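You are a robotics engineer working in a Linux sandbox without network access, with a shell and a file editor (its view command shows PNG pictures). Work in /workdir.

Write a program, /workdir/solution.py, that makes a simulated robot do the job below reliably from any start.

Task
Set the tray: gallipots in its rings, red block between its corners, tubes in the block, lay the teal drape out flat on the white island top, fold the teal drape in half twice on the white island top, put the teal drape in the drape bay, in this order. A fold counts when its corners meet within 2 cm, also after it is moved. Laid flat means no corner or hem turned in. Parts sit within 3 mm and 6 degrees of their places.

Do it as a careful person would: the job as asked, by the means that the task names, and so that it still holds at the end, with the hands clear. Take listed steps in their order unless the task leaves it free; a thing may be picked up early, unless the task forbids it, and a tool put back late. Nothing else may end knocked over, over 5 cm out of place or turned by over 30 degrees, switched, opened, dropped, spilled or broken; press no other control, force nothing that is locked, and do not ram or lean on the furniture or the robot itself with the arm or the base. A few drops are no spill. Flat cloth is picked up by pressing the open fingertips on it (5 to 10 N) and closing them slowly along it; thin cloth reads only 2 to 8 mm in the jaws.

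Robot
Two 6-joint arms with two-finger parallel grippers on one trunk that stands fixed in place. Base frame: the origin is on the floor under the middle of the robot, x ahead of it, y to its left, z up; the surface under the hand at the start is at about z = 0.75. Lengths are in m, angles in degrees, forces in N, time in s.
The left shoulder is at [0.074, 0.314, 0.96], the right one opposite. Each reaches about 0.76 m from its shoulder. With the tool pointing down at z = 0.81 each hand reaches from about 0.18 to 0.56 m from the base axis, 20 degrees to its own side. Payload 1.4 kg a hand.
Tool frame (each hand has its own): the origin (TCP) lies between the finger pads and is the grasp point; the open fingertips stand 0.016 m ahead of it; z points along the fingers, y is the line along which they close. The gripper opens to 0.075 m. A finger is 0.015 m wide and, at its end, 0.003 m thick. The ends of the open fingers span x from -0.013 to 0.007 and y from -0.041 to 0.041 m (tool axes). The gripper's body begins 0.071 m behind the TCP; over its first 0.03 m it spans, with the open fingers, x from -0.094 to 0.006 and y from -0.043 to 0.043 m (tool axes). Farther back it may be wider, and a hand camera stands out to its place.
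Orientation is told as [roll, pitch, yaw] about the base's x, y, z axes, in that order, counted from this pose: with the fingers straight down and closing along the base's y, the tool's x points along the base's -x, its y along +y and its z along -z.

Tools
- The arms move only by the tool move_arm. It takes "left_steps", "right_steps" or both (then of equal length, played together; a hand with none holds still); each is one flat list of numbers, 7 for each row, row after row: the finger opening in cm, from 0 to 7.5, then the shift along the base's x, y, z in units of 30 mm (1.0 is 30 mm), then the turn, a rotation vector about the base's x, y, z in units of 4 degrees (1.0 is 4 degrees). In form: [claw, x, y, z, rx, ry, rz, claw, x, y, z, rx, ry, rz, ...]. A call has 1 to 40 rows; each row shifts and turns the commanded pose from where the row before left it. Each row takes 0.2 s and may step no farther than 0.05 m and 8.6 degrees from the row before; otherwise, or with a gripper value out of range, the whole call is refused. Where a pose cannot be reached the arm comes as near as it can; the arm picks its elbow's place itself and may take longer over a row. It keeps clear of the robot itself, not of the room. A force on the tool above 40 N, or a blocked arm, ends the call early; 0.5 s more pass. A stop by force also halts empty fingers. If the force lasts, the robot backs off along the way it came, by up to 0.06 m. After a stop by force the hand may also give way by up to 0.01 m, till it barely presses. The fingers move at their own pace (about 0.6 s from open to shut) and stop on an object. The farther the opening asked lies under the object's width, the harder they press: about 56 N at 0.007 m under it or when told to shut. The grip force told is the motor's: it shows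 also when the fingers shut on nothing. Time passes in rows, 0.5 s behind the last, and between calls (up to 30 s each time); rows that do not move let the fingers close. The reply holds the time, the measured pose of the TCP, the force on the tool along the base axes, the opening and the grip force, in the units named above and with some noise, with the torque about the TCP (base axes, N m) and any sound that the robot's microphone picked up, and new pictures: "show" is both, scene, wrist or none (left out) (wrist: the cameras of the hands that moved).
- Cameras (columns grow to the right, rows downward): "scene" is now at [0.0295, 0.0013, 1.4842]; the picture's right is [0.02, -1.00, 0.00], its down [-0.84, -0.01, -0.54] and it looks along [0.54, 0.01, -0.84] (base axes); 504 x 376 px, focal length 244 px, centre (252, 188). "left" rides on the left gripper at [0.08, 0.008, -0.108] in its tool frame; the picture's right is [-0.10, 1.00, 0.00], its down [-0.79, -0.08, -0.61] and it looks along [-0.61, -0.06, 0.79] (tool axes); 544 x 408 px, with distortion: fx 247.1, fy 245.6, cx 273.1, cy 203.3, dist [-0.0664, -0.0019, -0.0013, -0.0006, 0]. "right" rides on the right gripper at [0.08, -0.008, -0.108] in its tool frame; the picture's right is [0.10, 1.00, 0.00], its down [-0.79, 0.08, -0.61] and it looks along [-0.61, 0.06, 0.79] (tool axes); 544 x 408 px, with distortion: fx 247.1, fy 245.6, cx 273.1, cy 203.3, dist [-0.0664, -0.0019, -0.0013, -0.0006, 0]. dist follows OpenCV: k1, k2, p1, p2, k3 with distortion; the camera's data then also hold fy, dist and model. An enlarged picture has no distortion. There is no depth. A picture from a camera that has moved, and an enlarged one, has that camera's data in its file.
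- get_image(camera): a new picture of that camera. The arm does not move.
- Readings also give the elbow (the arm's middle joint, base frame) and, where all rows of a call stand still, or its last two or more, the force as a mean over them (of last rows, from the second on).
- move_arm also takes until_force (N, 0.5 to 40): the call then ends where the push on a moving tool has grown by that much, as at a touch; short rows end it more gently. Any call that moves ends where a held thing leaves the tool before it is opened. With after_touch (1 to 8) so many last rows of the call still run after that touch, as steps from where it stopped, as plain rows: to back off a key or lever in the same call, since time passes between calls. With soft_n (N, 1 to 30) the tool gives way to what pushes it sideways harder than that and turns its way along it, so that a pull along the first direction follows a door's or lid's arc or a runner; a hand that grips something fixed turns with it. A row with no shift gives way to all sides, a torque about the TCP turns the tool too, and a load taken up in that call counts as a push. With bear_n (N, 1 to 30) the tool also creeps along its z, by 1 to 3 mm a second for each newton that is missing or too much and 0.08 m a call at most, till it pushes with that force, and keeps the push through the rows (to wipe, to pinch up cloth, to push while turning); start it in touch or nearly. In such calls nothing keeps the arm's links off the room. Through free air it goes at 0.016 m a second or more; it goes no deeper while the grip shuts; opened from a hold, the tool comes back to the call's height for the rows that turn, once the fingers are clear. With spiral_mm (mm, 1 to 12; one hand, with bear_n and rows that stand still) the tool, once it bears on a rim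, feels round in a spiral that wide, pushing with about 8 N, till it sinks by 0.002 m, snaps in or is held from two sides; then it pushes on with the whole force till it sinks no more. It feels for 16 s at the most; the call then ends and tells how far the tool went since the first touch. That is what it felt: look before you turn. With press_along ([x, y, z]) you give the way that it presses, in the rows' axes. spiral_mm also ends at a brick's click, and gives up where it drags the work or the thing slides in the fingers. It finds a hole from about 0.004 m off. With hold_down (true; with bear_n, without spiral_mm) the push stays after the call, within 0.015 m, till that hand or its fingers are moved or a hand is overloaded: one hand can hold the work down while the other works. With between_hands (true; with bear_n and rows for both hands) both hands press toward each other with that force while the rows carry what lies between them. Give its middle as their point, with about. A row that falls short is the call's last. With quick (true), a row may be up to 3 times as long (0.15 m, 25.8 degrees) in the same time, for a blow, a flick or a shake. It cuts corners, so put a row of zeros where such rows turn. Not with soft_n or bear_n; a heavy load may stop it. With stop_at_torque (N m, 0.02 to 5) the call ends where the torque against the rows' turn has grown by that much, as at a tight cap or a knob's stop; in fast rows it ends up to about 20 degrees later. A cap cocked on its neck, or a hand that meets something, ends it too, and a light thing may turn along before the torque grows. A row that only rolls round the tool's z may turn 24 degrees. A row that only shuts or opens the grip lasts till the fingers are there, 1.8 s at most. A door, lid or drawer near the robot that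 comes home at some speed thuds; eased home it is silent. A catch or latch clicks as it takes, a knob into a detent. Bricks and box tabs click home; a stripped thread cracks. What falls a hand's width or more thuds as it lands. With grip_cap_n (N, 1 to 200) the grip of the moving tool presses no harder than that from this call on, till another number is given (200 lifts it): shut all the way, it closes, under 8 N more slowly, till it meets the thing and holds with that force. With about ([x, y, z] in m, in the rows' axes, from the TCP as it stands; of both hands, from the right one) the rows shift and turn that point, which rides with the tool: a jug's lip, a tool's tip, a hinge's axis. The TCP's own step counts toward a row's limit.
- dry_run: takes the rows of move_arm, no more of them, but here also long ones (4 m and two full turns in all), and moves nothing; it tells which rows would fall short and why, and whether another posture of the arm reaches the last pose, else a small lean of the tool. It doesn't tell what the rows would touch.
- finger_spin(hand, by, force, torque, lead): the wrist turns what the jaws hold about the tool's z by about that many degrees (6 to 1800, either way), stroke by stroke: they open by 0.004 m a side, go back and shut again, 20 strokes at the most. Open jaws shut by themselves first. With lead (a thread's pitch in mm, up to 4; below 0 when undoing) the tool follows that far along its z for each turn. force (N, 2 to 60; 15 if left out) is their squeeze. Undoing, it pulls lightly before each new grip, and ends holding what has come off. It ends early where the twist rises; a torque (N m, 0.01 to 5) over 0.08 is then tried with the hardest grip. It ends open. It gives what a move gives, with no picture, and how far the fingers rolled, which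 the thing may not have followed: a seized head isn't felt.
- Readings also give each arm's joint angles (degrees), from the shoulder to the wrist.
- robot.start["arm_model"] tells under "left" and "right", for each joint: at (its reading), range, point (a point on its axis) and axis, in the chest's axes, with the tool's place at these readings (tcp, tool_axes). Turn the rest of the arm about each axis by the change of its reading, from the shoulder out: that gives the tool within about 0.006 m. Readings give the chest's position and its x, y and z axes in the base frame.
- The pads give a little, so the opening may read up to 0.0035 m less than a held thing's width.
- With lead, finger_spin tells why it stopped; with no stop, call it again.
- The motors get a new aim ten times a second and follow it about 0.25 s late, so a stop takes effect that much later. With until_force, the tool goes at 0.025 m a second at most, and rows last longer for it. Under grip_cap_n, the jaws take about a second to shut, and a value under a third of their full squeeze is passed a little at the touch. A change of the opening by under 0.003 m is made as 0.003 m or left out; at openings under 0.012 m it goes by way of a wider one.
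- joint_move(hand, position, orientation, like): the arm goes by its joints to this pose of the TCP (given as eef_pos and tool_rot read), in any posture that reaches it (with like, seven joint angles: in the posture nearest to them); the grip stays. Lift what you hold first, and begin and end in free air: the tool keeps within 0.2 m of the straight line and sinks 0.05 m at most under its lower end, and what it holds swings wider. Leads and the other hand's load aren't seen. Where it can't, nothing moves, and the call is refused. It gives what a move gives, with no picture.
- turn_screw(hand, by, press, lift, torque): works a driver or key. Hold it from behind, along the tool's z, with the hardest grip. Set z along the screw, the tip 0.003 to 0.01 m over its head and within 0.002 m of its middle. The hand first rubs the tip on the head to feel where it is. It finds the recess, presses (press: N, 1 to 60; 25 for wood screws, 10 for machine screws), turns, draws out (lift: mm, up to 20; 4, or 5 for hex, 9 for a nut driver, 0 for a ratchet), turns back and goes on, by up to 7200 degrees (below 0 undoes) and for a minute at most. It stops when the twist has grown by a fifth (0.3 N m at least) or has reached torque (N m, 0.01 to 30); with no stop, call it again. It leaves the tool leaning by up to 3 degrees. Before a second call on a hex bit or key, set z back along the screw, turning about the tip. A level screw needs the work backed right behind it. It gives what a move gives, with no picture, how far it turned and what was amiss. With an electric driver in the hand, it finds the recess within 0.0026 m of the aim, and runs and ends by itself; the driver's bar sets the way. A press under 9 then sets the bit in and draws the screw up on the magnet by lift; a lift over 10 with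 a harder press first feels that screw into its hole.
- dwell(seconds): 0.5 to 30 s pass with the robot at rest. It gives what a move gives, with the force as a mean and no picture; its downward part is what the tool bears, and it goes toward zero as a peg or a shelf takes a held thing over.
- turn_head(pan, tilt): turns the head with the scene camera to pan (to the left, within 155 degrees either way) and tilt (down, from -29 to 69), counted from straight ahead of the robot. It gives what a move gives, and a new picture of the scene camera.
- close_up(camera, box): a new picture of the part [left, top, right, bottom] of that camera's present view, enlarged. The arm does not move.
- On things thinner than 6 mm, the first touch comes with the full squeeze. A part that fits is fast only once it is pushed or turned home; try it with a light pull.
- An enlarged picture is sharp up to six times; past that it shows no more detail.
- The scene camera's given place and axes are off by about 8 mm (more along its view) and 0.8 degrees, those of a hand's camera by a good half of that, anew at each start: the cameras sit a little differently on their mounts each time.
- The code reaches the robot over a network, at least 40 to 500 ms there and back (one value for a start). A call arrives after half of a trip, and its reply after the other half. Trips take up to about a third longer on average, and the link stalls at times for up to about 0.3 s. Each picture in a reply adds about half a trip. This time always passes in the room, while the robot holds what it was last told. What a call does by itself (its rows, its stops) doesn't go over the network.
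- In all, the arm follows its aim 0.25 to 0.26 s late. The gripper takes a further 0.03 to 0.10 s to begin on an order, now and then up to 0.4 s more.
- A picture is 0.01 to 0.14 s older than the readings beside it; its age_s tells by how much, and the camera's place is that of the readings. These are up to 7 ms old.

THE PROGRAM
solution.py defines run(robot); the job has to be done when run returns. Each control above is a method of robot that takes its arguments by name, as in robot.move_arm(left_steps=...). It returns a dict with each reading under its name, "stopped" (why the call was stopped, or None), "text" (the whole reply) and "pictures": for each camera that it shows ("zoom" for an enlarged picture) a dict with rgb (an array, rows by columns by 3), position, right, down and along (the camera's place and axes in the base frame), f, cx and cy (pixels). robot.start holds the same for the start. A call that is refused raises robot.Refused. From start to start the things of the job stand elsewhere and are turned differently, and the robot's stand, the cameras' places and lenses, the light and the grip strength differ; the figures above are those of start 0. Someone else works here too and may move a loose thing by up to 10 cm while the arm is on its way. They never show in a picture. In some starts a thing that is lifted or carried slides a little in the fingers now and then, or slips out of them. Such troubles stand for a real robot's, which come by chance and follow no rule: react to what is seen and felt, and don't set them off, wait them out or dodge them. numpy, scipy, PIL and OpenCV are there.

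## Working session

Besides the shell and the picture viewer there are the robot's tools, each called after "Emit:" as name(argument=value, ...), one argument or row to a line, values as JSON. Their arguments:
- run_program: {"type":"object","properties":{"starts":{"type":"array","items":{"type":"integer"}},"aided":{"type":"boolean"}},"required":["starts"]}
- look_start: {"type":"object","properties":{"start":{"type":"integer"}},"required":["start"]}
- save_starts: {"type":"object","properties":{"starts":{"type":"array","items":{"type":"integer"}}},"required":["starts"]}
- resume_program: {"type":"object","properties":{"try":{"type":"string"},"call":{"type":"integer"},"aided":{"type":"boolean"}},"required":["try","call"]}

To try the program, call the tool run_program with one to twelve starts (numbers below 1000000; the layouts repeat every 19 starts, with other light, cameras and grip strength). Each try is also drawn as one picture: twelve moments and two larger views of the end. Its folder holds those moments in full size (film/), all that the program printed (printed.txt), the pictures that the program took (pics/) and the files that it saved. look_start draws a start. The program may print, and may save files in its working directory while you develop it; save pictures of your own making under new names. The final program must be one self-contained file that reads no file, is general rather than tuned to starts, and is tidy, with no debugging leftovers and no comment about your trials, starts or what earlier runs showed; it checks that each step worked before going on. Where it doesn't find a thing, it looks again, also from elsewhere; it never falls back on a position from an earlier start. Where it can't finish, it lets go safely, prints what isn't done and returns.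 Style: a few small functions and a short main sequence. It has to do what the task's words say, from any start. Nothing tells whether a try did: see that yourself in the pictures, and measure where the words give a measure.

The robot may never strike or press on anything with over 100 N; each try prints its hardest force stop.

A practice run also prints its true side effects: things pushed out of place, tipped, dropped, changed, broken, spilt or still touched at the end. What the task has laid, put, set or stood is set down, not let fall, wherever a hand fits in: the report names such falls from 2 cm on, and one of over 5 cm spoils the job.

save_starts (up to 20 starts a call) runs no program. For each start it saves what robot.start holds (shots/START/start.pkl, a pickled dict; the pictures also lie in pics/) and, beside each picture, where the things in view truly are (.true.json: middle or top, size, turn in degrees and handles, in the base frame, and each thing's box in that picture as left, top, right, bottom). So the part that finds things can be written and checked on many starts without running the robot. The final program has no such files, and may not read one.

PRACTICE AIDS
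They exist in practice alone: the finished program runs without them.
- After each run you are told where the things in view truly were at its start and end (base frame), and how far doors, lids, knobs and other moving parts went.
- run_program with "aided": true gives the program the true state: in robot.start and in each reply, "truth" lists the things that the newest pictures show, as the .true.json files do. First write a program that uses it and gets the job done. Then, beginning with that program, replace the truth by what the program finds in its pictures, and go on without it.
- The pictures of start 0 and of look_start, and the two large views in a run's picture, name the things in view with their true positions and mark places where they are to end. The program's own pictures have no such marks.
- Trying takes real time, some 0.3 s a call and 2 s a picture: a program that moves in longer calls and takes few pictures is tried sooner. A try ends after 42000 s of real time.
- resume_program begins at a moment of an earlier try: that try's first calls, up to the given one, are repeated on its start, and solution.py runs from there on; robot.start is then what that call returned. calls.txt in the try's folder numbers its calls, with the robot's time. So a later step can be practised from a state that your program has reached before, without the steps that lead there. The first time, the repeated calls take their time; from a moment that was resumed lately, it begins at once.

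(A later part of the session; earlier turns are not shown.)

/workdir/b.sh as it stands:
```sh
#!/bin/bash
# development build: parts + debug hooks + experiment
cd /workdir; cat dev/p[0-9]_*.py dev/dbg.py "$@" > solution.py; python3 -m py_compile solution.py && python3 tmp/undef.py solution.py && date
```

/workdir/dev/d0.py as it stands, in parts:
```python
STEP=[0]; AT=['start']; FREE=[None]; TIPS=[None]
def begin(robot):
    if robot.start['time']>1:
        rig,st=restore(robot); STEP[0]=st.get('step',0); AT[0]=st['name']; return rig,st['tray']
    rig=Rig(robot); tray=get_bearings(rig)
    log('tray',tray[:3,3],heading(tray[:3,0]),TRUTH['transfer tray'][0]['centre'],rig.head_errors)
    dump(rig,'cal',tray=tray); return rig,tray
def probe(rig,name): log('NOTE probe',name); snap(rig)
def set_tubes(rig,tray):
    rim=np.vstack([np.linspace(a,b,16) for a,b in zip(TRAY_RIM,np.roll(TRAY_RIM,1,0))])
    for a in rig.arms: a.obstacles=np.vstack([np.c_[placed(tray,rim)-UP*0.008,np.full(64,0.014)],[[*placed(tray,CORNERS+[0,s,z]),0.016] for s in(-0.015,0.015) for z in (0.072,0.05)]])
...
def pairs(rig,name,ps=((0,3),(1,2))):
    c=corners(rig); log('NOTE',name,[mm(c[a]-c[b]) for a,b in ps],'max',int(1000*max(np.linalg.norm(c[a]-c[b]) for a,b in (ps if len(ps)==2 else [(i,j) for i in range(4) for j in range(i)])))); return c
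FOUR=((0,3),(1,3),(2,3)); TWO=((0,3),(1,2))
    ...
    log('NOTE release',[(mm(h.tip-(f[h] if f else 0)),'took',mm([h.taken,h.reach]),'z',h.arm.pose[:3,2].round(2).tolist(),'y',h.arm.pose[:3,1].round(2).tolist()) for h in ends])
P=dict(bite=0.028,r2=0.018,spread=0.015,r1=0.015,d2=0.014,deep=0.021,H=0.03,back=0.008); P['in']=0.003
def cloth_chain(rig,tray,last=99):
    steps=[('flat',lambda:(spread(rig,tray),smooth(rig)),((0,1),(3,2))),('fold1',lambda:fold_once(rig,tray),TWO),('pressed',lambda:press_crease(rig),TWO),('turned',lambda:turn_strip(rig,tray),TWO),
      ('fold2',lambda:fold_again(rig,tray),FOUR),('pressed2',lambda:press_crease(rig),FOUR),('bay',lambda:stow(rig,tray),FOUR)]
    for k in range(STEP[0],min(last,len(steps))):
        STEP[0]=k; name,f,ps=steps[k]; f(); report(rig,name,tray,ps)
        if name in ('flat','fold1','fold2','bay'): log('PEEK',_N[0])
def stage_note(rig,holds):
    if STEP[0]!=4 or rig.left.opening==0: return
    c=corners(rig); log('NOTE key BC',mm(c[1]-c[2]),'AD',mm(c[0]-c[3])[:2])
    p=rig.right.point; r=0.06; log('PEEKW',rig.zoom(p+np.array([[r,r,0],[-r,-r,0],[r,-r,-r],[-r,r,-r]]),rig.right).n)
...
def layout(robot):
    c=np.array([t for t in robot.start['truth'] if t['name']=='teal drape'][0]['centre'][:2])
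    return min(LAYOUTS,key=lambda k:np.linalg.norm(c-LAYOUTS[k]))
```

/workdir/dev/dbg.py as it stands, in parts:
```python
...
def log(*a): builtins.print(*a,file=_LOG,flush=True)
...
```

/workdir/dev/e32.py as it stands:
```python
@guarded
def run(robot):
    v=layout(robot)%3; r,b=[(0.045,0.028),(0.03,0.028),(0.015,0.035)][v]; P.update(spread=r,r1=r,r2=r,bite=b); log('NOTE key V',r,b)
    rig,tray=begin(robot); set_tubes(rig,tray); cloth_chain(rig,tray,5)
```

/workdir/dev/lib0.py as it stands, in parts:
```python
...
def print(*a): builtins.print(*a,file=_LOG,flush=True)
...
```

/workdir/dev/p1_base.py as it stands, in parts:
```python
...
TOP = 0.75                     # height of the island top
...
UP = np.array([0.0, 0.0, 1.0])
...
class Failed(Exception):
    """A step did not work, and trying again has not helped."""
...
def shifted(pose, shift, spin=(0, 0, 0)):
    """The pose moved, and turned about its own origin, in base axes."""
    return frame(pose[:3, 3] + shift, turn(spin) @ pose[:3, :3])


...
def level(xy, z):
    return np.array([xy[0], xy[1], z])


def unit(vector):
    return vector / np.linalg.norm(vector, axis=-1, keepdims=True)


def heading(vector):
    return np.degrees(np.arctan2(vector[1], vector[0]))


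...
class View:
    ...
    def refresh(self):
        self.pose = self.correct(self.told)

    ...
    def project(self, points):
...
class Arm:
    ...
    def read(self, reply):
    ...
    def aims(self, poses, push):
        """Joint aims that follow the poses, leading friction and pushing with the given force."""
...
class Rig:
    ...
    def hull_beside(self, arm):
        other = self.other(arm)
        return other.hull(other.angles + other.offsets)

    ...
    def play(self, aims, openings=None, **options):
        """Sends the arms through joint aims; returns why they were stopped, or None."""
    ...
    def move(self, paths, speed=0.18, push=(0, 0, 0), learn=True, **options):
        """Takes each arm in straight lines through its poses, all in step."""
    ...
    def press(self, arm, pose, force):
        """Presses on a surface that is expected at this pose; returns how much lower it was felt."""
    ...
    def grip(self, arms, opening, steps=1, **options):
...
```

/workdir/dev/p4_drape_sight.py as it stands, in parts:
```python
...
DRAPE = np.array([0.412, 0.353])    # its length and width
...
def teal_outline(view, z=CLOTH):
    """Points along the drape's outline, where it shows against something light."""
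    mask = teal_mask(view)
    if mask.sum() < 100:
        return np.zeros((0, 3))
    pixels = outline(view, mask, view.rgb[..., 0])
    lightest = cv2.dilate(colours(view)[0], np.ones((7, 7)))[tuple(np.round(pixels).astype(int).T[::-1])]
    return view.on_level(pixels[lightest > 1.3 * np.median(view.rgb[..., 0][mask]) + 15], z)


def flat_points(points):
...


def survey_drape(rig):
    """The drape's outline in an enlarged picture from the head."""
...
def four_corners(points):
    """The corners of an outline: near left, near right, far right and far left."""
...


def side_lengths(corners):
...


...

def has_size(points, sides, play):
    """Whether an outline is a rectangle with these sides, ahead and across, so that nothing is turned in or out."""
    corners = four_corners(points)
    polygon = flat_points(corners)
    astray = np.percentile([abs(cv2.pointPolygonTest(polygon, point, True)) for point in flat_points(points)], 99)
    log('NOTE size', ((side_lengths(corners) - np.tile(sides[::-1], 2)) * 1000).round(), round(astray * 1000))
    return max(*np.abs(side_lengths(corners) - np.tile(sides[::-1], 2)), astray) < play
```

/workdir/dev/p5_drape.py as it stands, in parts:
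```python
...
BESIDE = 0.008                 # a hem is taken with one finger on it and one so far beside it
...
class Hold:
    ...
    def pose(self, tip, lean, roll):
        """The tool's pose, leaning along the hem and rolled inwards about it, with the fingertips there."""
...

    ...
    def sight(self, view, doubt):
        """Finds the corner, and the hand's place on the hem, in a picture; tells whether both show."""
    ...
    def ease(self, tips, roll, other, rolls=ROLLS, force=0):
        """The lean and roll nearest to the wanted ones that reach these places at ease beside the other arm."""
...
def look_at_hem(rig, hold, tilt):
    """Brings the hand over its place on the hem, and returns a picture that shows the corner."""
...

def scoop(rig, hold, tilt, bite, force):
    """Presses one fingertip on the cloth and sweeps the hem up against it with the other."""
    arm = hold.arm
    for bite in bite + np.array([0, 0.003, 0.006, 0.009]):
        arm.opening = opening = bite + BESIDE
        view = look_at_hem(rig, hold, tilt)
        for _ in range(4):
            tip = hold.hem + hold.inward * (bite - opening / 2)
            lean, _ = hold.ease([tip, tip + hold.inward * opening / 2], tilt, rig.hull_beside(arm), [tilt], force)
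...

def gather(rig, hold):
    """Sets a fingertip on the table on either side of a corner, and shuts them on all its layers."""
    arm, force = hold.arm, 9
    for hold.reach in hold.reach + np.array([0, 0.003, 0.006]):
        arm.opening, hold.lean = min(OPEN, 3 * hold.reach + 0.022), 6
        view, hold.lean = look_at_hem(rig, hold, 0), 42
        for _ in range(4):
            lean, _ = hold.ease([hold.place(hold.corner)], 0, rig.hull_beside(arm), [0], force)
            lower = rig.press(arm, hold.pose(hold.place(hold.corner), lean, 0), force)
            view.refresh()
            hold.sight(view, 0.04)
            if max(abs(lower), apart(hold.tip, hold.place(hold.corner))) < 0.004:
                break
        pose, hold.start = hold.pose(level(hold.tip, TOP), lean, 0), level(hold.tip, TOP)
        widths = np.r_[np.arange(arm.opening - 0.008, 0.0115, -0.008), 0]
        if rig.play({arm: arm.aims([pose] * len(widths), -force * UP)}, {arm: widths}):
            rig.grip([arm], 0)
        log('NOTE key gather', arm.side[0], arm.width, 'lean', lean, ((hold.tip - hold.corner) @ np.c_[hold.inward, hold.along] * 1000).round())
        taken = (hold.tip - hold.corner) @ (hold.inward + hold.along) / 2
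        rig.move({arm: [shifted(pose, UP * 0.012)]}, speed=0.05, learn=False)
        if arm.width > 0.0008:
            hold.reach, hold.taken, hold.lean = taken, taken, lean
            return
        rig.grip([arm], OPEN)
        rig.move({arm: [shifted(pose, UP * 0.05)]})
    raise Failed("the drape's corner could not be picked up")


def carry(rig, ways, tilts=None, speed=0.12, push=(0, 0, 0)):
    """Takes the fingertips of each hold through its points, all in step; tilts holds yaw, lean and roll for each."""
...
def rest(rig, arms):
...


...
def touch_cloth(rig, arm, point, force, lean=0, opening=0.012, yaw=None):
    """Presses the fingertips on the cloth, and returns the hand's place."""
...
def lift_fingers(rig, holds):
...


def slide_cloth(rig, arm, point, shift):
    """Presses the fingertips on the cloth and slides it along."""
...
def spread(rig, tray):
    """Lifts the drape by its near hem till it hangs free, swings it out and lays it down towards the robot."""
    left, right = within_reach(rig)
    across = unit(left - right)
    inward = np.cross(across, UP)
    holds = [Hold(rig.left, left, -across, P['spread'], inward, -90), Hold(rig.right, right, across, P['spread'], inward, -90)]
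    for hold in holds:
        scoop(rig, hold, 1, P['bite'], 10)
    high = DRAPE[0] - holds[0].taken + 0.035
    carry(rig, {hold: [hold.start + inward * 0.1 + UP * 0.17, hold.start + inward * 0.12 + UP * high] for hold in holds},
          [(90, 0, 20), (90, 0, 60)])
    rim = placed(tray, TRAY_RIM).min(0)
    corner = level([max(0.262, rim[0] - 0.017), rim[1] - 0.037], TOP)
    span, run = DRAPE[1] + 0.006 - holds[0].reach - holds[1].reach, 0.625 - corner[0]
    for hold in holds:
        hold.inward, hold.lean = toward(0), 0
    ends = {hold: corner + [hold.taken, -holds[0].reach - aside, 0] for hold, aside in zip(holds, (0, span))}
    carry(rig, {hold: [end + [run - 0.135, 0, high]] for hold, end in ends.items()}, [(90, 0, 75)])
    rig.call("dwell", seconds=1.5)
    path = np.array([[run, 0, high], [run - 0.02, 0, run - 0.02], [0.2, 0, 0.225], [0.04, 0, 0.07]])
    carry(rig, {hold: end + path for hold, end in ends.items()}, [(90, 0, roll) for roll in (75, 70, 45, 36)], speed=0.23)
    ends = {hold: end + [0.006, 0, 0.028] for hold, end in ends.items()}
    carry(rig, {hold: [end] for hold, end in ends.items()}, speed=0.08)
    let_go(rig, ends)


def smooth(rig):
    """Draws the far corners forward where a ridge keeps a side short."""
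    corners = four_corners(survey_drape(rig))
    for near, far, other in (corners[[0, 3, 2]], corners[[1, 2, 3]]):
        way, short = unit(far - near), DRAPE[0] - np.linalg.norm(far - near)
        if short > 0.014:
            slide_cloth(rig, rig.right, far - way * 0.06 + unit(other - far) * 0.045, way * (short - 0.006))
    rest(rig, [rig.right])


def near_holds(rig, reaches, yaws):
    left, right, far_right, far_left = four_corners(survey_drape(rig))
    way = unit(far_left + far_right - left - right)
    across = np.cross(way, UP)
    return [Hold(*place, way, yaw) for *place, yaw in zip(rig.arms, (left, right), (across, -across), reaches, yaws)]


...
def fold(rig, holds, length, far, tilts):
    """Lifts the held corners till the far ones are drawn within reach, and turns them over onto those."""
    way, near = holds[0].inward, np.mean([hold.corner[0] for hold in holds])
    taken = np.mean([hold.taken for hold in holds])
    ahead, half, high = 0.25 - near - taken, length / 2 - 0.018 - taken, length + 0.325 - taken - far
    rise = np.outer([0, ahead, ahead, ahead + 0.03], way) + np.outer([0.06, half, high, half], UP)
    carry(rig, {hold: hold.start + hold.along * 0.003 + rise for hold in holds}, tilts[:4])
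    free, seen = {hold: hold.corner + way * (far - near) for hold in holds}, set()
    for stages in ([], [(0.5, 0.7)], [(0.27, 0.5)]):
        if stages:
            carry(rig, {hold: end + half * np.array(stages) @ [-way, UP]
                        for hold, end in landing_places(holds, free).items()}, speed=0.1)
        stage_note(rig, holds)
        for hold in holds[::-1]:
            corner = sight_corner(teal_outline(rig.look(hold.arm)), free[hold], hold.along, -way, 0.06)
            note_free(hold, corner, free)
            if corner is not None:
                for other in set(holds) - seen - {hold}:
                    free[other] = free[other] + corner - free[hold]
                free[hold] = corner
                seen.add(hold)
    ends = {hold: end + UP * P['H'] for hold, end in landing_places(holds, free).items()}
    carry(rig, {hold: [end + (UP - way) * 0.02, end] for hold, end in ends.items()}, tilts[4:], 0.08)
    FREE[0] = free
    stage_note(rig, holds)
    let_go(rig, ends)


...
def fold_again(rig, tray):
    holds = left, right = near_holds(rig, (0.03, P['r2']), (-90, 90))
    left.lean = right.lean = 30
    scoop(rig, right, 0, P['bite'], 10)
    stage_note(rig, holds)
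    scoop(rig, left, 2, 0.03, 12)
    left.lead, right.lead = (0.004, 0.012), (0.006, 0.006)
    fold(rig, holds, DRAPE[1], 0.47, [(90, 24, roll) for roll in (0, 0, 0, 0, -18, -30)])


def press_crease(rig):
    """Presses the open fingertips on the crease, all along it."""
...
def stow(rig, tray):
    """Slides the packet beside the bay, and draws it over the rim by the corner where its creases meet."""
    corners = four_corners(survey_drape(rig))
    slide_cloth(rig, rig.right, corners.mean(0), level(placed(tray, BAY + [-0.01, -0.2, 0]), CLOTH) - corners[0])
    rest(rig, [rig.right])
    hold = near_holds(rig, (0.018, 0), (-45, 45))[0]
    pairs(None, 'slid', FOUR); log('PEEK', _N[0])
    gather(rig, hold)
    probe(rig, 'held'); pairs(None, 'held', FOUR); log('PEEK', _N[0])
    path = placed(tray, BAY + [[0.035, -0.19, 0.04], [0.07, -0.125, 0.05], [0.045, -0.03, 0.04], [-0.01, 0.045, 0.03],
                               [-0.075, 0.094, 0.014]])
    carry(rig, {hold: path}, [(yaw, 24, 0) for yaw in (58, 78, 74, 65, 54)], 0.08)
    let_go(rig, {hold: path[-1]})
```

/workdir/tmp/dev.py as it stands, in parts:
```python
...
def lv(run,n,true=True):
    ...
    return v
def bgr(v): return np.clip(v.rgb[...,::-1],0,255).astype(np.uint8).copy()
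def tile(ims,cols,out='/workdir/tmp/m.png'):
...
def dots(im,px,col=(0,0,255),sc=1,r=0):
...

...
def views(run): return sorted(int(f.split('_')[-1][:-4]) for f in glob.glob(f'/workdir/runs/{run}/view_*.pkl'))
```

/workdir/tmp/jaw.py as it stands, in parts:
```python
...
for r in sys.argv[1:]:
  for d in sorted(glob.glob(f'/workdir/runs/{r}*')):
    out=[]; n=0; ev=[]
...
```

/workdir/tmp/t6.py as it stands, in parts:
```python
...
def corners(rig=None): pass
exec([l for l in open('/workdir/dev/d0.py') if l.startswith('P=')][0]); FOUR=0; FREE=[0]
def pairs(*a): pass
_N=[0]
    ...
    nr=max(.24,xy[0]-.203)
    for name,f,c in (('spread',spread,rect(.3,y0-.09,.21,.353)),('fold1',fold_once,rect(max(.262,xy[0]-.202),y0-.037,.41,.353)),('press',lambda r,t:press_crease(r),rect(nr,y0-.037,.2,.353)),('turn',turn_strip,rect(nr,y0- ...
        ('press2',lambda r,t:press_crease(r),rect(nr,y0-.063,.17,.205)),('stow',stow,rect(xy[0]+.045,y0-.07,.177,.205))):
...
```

View /workdir/tmp/m.png

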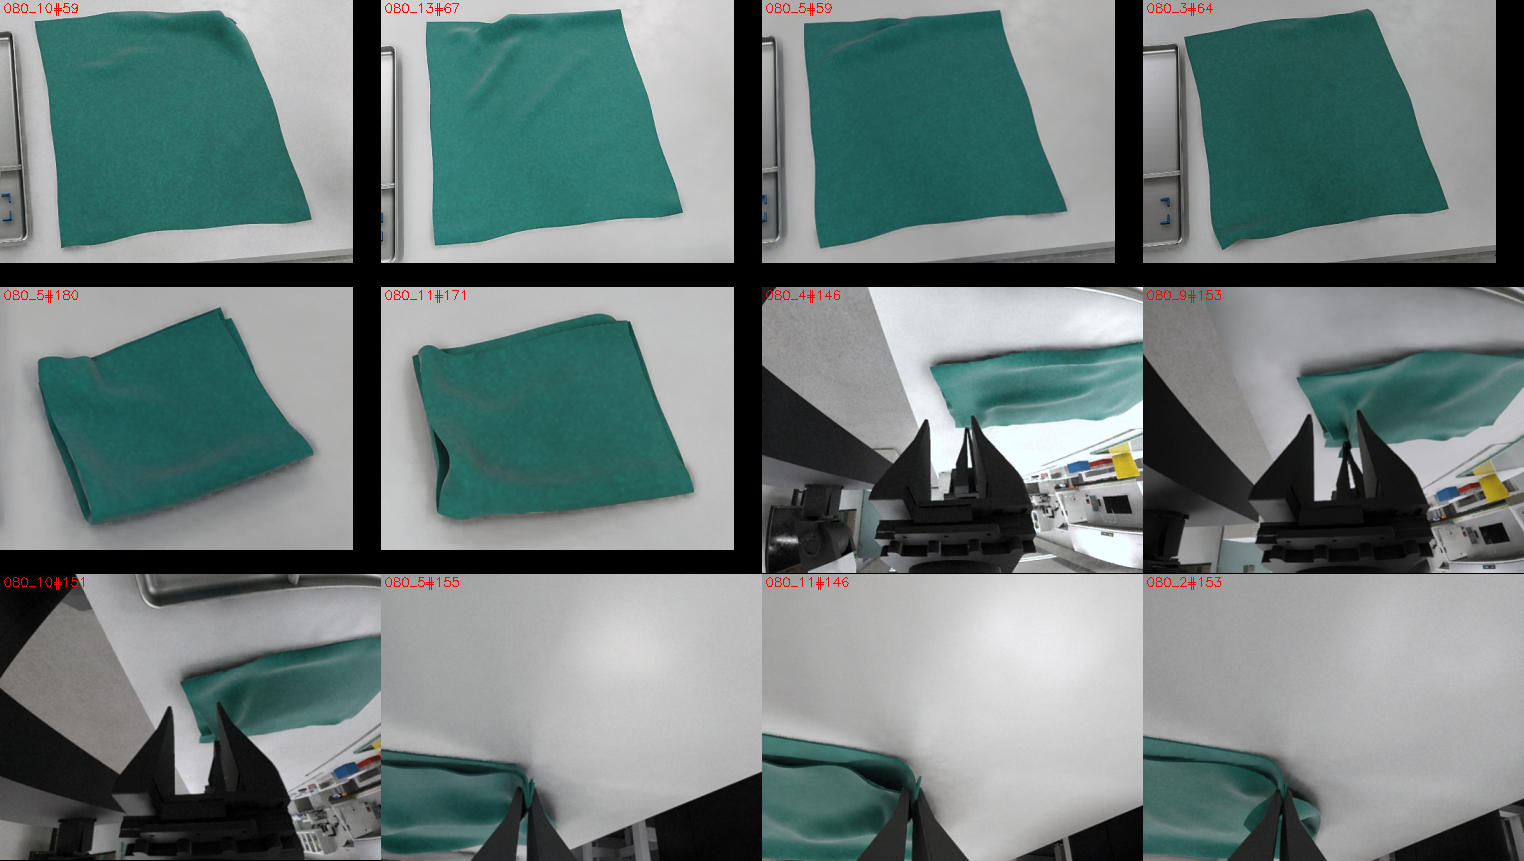

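```bash
cd /workdir && cat > tmp/q1.py <<'E'
exec(open('/workdir/tmp/dev.py').read())
import re
for d in sorted(glob.glob('runs/07[78]*')+glob.glob('runs/080*')):
    run=d[5:]; L=open(d+'/log.txt').read()
    n=int(re.search(r'#(\d+) dwell',L).group(1)); k=[v for v in views(run) if v>n][0]
    t=lv(run,k).d['truth']['teal drape'][0]; c=np.array(t['own_corners'])*1000
    m=int(re.search(r'DUMP flat at call (\d+)',L).group(1)); t2=lv(run,m).d['truth']['teal drape'][0]; c2=np.array(t2['own_corners'])*1000
    f=lambda c:np.linalg.norm(c-np.roll(c,-1,0),axis=1).round().astype(int)
    o=lambda t:[v for k,v in t.items() if 'open' in k]
    print(run,'x',c[:,0].astype(int),f(c),o(t),'->',f(c2),o(t2))
ims=[]
for run,n in(('080_start4',146),('080_start9',153),('080_start10',151)):
    v=lv(run,n); p=teal_outline(v); ims.append(dots(bgr(v),v.project(p)))
tile(ims,3)
E
python3 tmp/q1.py
```

```text
077_start0 x [280 299 659 687] [332 367 246 409] [0.84] -> [349 399 247 415] [0.88]
077_start10 x [309 317 702 691] [342 386 356 384] [0.95] -> [352 412 356 410] [1.0]
077_start11 x [287 297 682 670] [329 387 357 386] [0.96] -> [339 410 357 406] [0.99]
077_start14 x [296 295 680 678] [352 387 357 384] [0.95] -> [355 415 357 414] [1.0]
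077_start2 x [281 278 659 681] [338 384 357 402] [0.97] -> [353 414 357 414] [1.0]
077_start3 x [312 319 695 700] [336 378 356 390] [0.95] -> [345 412 356 408] [0.99]
078_start0 x [286 299 665 670] [353 367 356 385] [0.92] -> [353 409 356 418] [1.0]
078_start10 x [301 319 690 697] [345 372 357 397] [0.92] -> [338 413 357 413] [1.0]
078_start11 x [292 298 674 675] [352 378 357 383] [0.94] -> [354 412 357 414] [0.99]
078_start14 x [301 301 672 686] [336 373 357 386] [0.93] -> [345 412 356 414] [1.0]
078_start2 x [280 282 658 676] [348 378 357 398] [0.94] -> [353 413 356 414] [1.0]
078_start3 x [320 318 700 699] [348 383 357 379] [0.95] -> [352 416 357 412] [0.99]
080_start0 x [289 293 640 614] [304 350 348 332] [0.82] -> [344 413 353 407] [0.99]
080_start1 x [285 305 691 687] [334 388 356 403] [0.95] -> [343 409 355 414] [0.99]
080_start10 x [302 317 647 694] [345 331 344 393] [0.9] -> [352 365 349 410] [0.95]
080_start11 x [298 302 671 680] [344 371 356 383] [0.94] -> [350 412 356 417] [1.0]
080_start12 x [294 295 664 685] [329 371 357 393] [0.92] -> [346 411 357 411] [0.99]
080_start13 x [267 297 643 671] [327 347 340 404] [0.89] -> [352 363 339 407] [0.94]
080_start14 x [304 306 683 686] [356 378 356 383] [0.93] -> [355 413 356 414] [1.0]
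080_start2 x [289 293 671 674] [352 379 356 386] [0.96] -> [356 414 356 417] [0.99]
080_start3 x [300 318 726 691] [336 411 351 395] [0.94] -> [342 416 351 411] [0.98]
080_start4 x [294 308 686 691] [342 379 357 399] [0.93] -> [348 411 356 416] [1.0]
080_start5 x [315 320 664 699] [354 346 349 385] [0.9] -> [355 366 348 417] [0.96]
080_start9 x [265 292 668 652] [314 377 357 389] [0.87] -> [340 412 356 401] [0.97]
```

View /workdir/tmp/m.png

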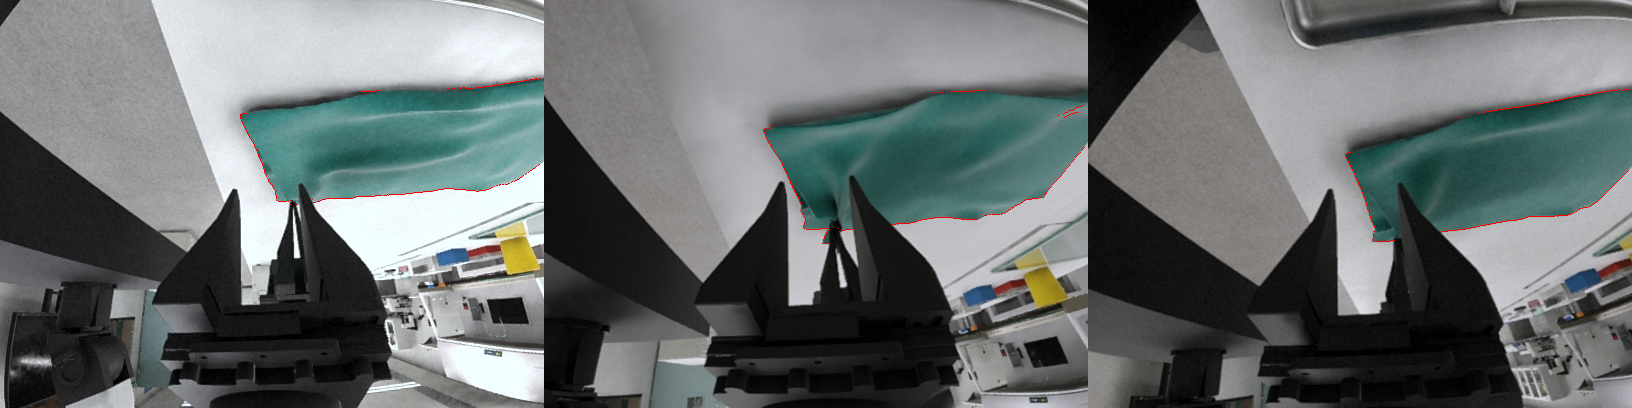

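```bash
cd /workdir && sed -i 's/np.ones((7, 7)))\[tuple/np.ones((17, 17)))[tuple/' dev/p4_drape_sight.py && cat > tmp/q2.py <<'E'
exec(open('/workdir/tmp/dev.py').read())
import re
name=sys.argv[1]
for d in sorted(sum((glob.glob(f'runs/{r}*') for r in sys.argv[2:]),[])):
    run=d[5:]; L=open(d+'/log.txt').read()
    m=re.search(rf'DUMP {name} at call (\d+)',L)
    if not m: continue
    v=lv(run,int(m.group(1))); t=v.d['truth']['teal drape'][0]; c=np.array(t['own_corners'])
    p=teal_outline(v); q=four_corners(p); poly=flat_points(q)
    dist=np.array([cv2.pointPolygonTest(poly,x,True) for x in flat_points(p)])*1000
    f=lambda c:((side_lengths(c)-np.tile(DRAPE[::-1],2)*(name=='flat'))*1000).round().astype(int)
    tr=f(c) if name=='flat' else ((c[:3]-c[[3,2 if name in('fold1','pressed','turned') else 3,3]])[:,:2]*1000).astype(int).ravel()[:4 if name in('fold1','pressed','turned') else 6]
    print(run.replace('start',''),tr,[v for k,v in t.items() if 'open' in k][0],'seen',f(q),np.percentile(dist,[1,99]).round().astype(int))
E
python3 tmp/q2.py flat 077 078 080 | sed 's/  */ /g'; grep -B3 -A3 "^#170" runs/080_start0/log.txt | cut -c1-330; grep -i "force" runs/080_start0/log.txt | cut -c1-300
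```

```text
077_0 [ -4 -13 -106 3] 0.88 seen [-10 6 -53 2] [-8 12]
077_10 [-1 0 3 -2] 1.0 seen [-1 -2 1 -2] [-10 7]
077_11 [-14 -2 4 -6] 0.99 seen [-6 -6 3 -7] [-10 10]
077_14 [2 3 4 2] 1.0 seen [0 1 0 2] [-9 11]
077_2 [0 2 4 2] 1.0 seen [-2 2 2 0] [-9 9]
077_3 [-8 0 3 -4] 0.99 seen [ -9 -4 -1 -10] [-10 8]
078_0 [ 0 -3 3 6] 1.0 seen [-2 -4 -1 6] [-9 10]
078_10 [-15 1 4 1] 1.0 seen [-16 0 -1 1] [-12 10]
078_11 [1 0 4 2] 0.99 seen [0 1 2 4] [-9 10]
078_14 [-8 0 3 2] 1.0 seen [-8 -2 1 1] [-12 9]
078_2 [0 1 3 2] 1.0 seen [-2 1 1 0] [-8 10]
078_3 [-1 4 4 0] 0.99 seen [-2 -1 -1 0] [-8 10]
080_0 [-9 1 0 -5] 0.99 seen [-11 1 -2 -9] [-9 7]
080_1 [-10 -3 2 2] 0.99 seen [-8 -6 0 -1] [-9 9]
080_10 [ -1 -47 -4 -2] 0.95 seen [ -2 -16 -28 -3] [-23 8]
080_11 [-3 0 3 5] 1.0 seen [-3 0 3 5] [-10 10]
080_12 [-7 -1 4 -1] 0.99 seen [-6 -5 1 -3] [-9 8]
080_13 [ -1 -49 -14 -5] 0.94 seen [ -2 -24 -8 -6] [-4 12]
080_14 [2 1 3 2] 1.0 seen [ 0 -1 0 2] [-9 10]
080_2 [3 2 3 5] 0.99 seen [1 0 2 5] [-9 11]
080_3 [-11 4 -2 -1] 0.98 seen [-13 0 -5 -5] [-10 10]
080_4 [-5 -1 3 4] 1.0 seen [-7 -5 -1 1] [-10 10]
080_5 [ 2 -46 -5 5] 0.96 seen [ 1 -19 0 6] [-5 12]
080_9 [-13 0 3 -11] 0.97 seen [-8 -2 0 -5] [-8 12]
#167 move_arm t=324.7 | l n=25 at [ 0.2963 -0.0348  0.8275] err [-0.7 -0.6 -0.5][ 0.1  0.1 -0.1  0.   0.1  0.4] F[-1.8  2.6  0.8] w=0.0378 g=0.0 
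#168 get_image t=None {'camera': 'left'} taken
#169 move_arm t=326.3 | l n=3 at [ 0.3136 -0.0611  0.7871] err [-0.7 -0.5 10. ][-0.1 -1.4 -0.1  1.1 -0.5  0.1] F[-5.7  6.8  3. ] w=0.0378 g=0.1 
#170 move_arm t=328.3 | l n=7 at [ 0.3145 -0.0617  0.764 ] err [ 0.3 -1.3 -1.2][ 0.1  0.6 -0.8  0.5  0.1 -0.1] F[0.1 0.9 0. ] w=0.0378 g=0.3  left hand out of reach, approached as far as the arm can: row 6 (row 6: the arm would meet the other arm; short by 0.01 m and 1.0 degrees) stops so far: 1, the hardest at 54 N stopped in r
NOTE press left -0.0006 lean 18 off 0.0001 J3 93
#171 move_arm t=330.7 | l n=6 at [ 0.3285 -0.0585  0.7611] err [-3.4  1.1 -4. ][ 0.2  0.9 -0.8  1.2 -0.4 -0.6] F[-3.3  2.7 13.2] w=0.0039 g=16.3  stops so far: 1, the hardest at 54 N
#172 move_arm t=332.0 | l n=3 at [ 0.3343 -0.0565  0.7725] err [ 2.5  3.  -4.7][-0.5  0.8 -0.3  0.2 -0.2 -0.5] F[ 3.6 -5.5 -1.6] w=0.0039 g=15.9  stops so far: 1, the hardest at 54 N
#170 move_arm t=328.3 | l n=7 at [ 0.3145 -0.0617  0.764 ] err [ 0.3 -1.3 -1.2][ 0.1  0.6 -0.8  0.5  0.1 -0.1] F[0.1 0.9 0. ] w=0.0378 g=0.3  left hand out of reach, approached as far as the arm can: row 6 (row 6: the arm would meet the other arm; short by 0.01 m and 1.0 degrees) stops so far: 1, th
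```

```bash
cd /workdir && grep -c "NOTE clearance" runs/080*/log.txt | tr '\n' ' '; grep -h "NOTE clearance" runs/080*/log.txt | tr '\n' ' '; echo; for s in 2 5 11 14; do grep -E "NOTE press" runs/080_start$s/log.txt | tail -3 | cut -c12- | tr '\n' ';'; echo; done; cat > tmp/q3.py <<'E'
exec(open('/workdir/tmp/dev.py').read())
import re
for d in sorted(glob.glob('runs/07[78]*')+glob.glob('runs/080*')):
    run=d[5:]; L=open(d+'/log.txt').read()
    v=lv(run,int(re.search(rf'DUMP flat at call (\d+)',L).group(1)))
    p=teal_outline(v); q=four_corners(p); out=[]
    for k in range(4):
        a,b=unit(q[(k+1)%4]-q[k]),unit(q[k-1]-q[k]); w=unit(a+b)
        s=((p-q[k])@np.cross(UP,w))[(p-q[k])@w<0.006]; out.append(int(np.ptp(s)*1000))
    print(run.replace('start',''),out,end='; ')
E
python3 tmp/q3.py
```

```text
runs/080_start0/log.txt:0 runs/080_start1/log.txt:0 runs/080_start10/log.txt:0 runs/080_start11/log.txt:0 runs/080_start12/log.txt:0 runs/080_start13/log.txt:0 runs/080_start14/log.txt:0 runs/080_start2/log.txt:0 runs/080_start3/log.txt:0 runs/080_start4/log.txt:0 runs/080_start5/log.txt:0 runs/080_start9/log.txt:0 
d [[-5, -2, 12], [-6, 7, 14]] max 16;right -0.003 lean 30 off -0.0015 J3 130;left 0.0018 lean 18 off -0.001 J3 81;
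d [[6, -2, 8], [0, 3, 8]] max 10;right -0.0035 lean 30 off 0.0009 J3 123;left -0.0021 lean 30 off -0.0011 J3 122;
d [[-4, -1, 9], [-19, 14, 17]] max 29;right -0.0028 lean 30 off -0.0001 J3 131;left 0.0019 lean 18 off 0.0009 J3 105;
d [[4, -1, 12], [0, 5, 7]] max 12;right -0.0023 lean 12 off -0.003 J3 130;left 0.0011 lean 18 off -0.0002 J3 61;
077_0 [11, 28, 11, 14]; 077_10 [8, 15, 13, 13]; 077_11 [14, 25, 14, 12]; 077_14 [11, 15, 13, 15]; 077_2 [15, 13, 11, 11]; 077_3 [16, 13, 13, 13]; 078_0 [13, 15, 12, 12]; 078_10 [8, 19, 15, 13]; 078_11 [12, 15, 12, 11]; 078_14 [14, 26, 13, 13]; 078_2 [16, 14, 12, 13]; 078_3 [8, 13, 12, 13]; 080_0 [16, 12, 14, 12]; 080_1 [9, 25, 13, 13]; 080_10 [9, 15, 34, 13]; 080_11 [13, 16, 13, 12]; 080_12 [14, 10, 13, 11]; 080_13 [12, 13, 12, 11]; 080_14 [12, 15, 13, 15]; 080_2 [12, 15, 12, 11]; 080_3 [12, 12, 18, 11]; 080_4 [10, 15, 13, 14]; 080_5 [14, 14, 11, 11]; 080_9 [14, 7, 12, 15]; 
```

```bash
cd /workdir && python3 - <<'E'
s=open('dev/p4_drape_sight.py').read()
a=s.index('def has_size')
s=s[:a]+'''def has_size(points, sides, play):
    """Whether an outline is a rectangle with these sides, ahead and across, so that nothing is turned in or out."""
    corners = four_corners(points)
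    polygon = flat_points(corners)
    astray = np.percentile([abs(cv2.pointPolygonTest(polygon, point, True)) for point in flat_points(points)], 99)
    log('NOTE size', ((side_lengths(corners) - np.tile(sides[::-1], 2)) * 1000).round(), round(astray * 1000))
    return max(*np.abs(side_lengths(corners) - np.tile(sides[::-1], 2)), astray) < play


def blunt_corners(points):
    """Tells for each corner whether its tip is turned in."""
    corners = four_corners(points)
    return [np.ptp(points[(points - corner) @ way < 0.006] @ np.cross(UP, way)) > 0.0185
            for corner, way in zip(corners, unit(corners.mean(0) - corners))]
'''
open('dev/p4_drape_sight.py','w').write(s)

s=open('dev/p5_drape.py').read()
a=s.index('def scoop'); b=s.index('def gather')
s=s[:a]+'''def scoop(rig, hold, bite, thickness=0.0006, least=0.0008):
    """Presses one fingertip on the cloth and sweeps the hem up against it with the other, till the jaws read the least."""
    arm, force = hold.arm, 10
    for bite in bite + np.array([0, 0.003, 0.006, 0.009, 0.012]):
        arm.opening = opening = bite + BESIDE
        widths = np.r_[np.arange(opening, 0.0115, -0.005), 0]
        tilts = np.degrees(thickness / np.maximum(widths, 0.02))
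        view = look_at_hem(rig, hold, tilts[0])
        for _ in range(4):
            tip = hold.hem + hold.inward * (bite - opening / 2)
            lean, _ = hold.ease([tip, tip + hold.inward * opening / 2], tilts[0], rig.hull_beside(arm), tilts[:1], force)
            lower = rig.press(arm, hold.pose(tip, lean, tilts[0]), force)
            view.refresh()
            hold.sight(view, 0.04)
            off = (hold.tip - hold.hem) @ hold.inward + opening / 2 - bite
            log('NOTE press', arm.side, round(lower, 4), 'lean', lean, 'off', round(off, 4), 'J3', round(np.degrees(arm.angles[2])))
            if abs(lower) < 0.004 and abs(off) < 0.004:
                break
        inner = level(hold.tip + hold.inward * opening / 2, TOP)
        poses = [hold.pose(inner - hold.inward * max(width, 0.003) / 2, lean, tilt) for width, tilt in zip(widths, tilts)]
        if rig.play({arm: arm.aims(poses[1:], -force * UP)}, {arm: widths[1:]}):
            rig.grip([arm], 0)
        poses = [shifted(pose, UP * 0.012) for pose in poses]
        rig.move({arm: poses[-1:]}, speed=0.05, learn=False)
        hold.taken = (inner - hold.hem) @ hold.inward
        log('NOTE scoop', arm.side, arm.width, 'taken', round(hold.taken, 4), 'reach', round((inner - hold.corner) @ hold.along, 4))
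        stage_note(rig, hold)
        if arm.width > least:
            hold.reach, hold.start, hold.lean = (inner - hold.corner) @ hold.along, inner, lean
            return
        rig.play({arm: arm.aims(poses[::-1], np.zeros(3))}, {arm: widths[::-1]})
        rig.move({arm: [shifted(poses[0], UP * 0.04)]})
    raise Failed("the drape's hem could not be picked up")


'''+s[b:]
s=s.replace("scoop(rig, hold, 1, P['bite'], 10)\n    high","scoop(rig, hold, 0.035)\n    high").replace("scoop(rig, hold, 1, P['bite'], 10)","scoop(rig, hold, P['bite'])")
s=s.replace('''    scoop(rig, right, 0, P['bite'], 10)
    stage_note(rig, holds)
    scoop(rig, left, 2, 0.03, 12)
''','''    scoop(rig, right, P['bite2'], P['thick'], 0.003)
    scoop(rig, left, 0.035, 0.0015)
''').replace("        stage_note(rig, holds)\n","").replace("    stage_note(rig, holds)\n","")
a=s.index('def smooth'); b=s.index('def near_holds')
s=s[:a]+'''def smooth(rig, corners):
    """Draws the last two of the corners outwards where a ridge keeps a side short."""
    for other, end, beside in (corners[[0, 3, 2]], corners[[1, 2, 3]]):
        way, short = unit(end - other), DRAPE[0] - np.linalg.norm(end - other)
        if short > 0.012:
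            slide_cloth(rig, rig.right, end - way * 0.06 + unit(beside - end) * 0.045, way * min(short - 0.004, 0.05))
    rest(rig, [rig.right])


def lay_flat(rig, tray):
    for _ in range(4):
        spread(rig, tray)
        for order in (1, -1, 1, None):
            points = survey_drape(rig)
            if has_size(points, DRAPE, 0.015):
                log('NOTE key blunt', np.array(blunt_corners(points)).astype(int))
                if not any(blunt_corners(points)):
                    return
                break
            if order:
                log('NOTE key smooth', order)
                smooth(rig, four_corners(points)[::order])
    raise Failed("the drape would not lie flat")


def flatten_corner(rig):
    """Brushes over the far right corner, outwards and just above the cloth, and presses its tip down."""
    corners = four_corners(survey_drape(rig))
    corner, out = corners[2], unit(unit(corners[2] - corners[1]) + unit(corners[2] - corners[3]))
    hold = touch_cloth(rig, rig.right, corner - out * 0.06, 3, 18, 0.012, heading(out) + 30)
    start = hold.tip
    carry(rig, {hold: start + np.array([[0, 0.005], [0.056, 0.004]]) @ [out, UP]}, speed=0.04)
    lift_fingers(rig, [hold])
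    rest(rig, [rig.right])


'''+s[b:]
open('dev/p5_drape.py','w').write(s)
d=open('dev/d0.py').read()
d=d.replace("lambda:(spread(rig,tray),smooth(rig))","lambda:lay_flat(rig,tray)").replace("('pressed',lambda:press_crease(rig),TWO)","('pressed',lambda:(flatten_corner(rig),press_crease(rig)),TWO)").replace("('pressed2',lambda:press_crease(rig),FOUR)","('pressed2',lambda:(flatten_corner(rig),press_crease(rig)),FOUR)")
d=d.replace("P=dict(bite=0.028,r2=0.018","P=dict(bite=0.035,bite2=0.04,thick=0.0015,r2=0.02").replace("if STEP[0]!=4 or rig.left.opening==0: return","if STEP[0]!=4 or holds.arm is rig.left: return")
open('dev/d0.py','w').write(d)
open('dev/e32.py','w').write('''@guarded
def run(robot):
    v=layout(robot); P.update(bite=[0.035,0.044][v%2],bite2=[0.037,0.046][v//2%2]); log('NOTE key V',P['bite'],P['bite2'])
    rig,tray=begin(robot); set_tubes(rig,tray); cloth_chain(rig,tray)
''')
s=open('dev/p5_drape.py').read()
s=s.replace("    probe(rig, 'held'); pairs(None, 'held', FOUR); log('PEEK', _N[0])\n","").replace("    pairs(None, 'slid', FOUR); log('PEEK', _N[0])\n","")
open('dev/p5_drape.py','w').write(s)
E
sed -i "s/('press',lambda r,t:press_crease(r)/('press',lambda r,t:(flatten_corner(r),press_crease(r))/" tmp/t6.py; python3 tmp/t6.py press fold2 | sed 's/release\[[^]]*\]), array([^]]*\])\]//'; ./b.sh dev/d0.py dev/e32.py
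```

```text
 036_start14 (0.428, 0.08)
   press ok 0.6s
   fold2 FAILED the drape's hem could not be picked up ['fold_again', 'scoop']

 036_start5 (0.478, 0.13)
   press ok 0.5s
   fold2 FAILED the drape's hem could not be picked up ['fold_again', 'scoop']

 036_start17 (0.428, 0.23)
   press ok 0.6s
   fold2 FAILED the drape's hem could not be picked up ['fold_again', 'scoop']

 036_start5 (0.478, 0.23)
   press ok 0.5s
   fold2 FAILED the drape's hem could not be picked up ['fold_again', 'scoop']
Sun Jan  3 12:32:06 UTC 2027
```

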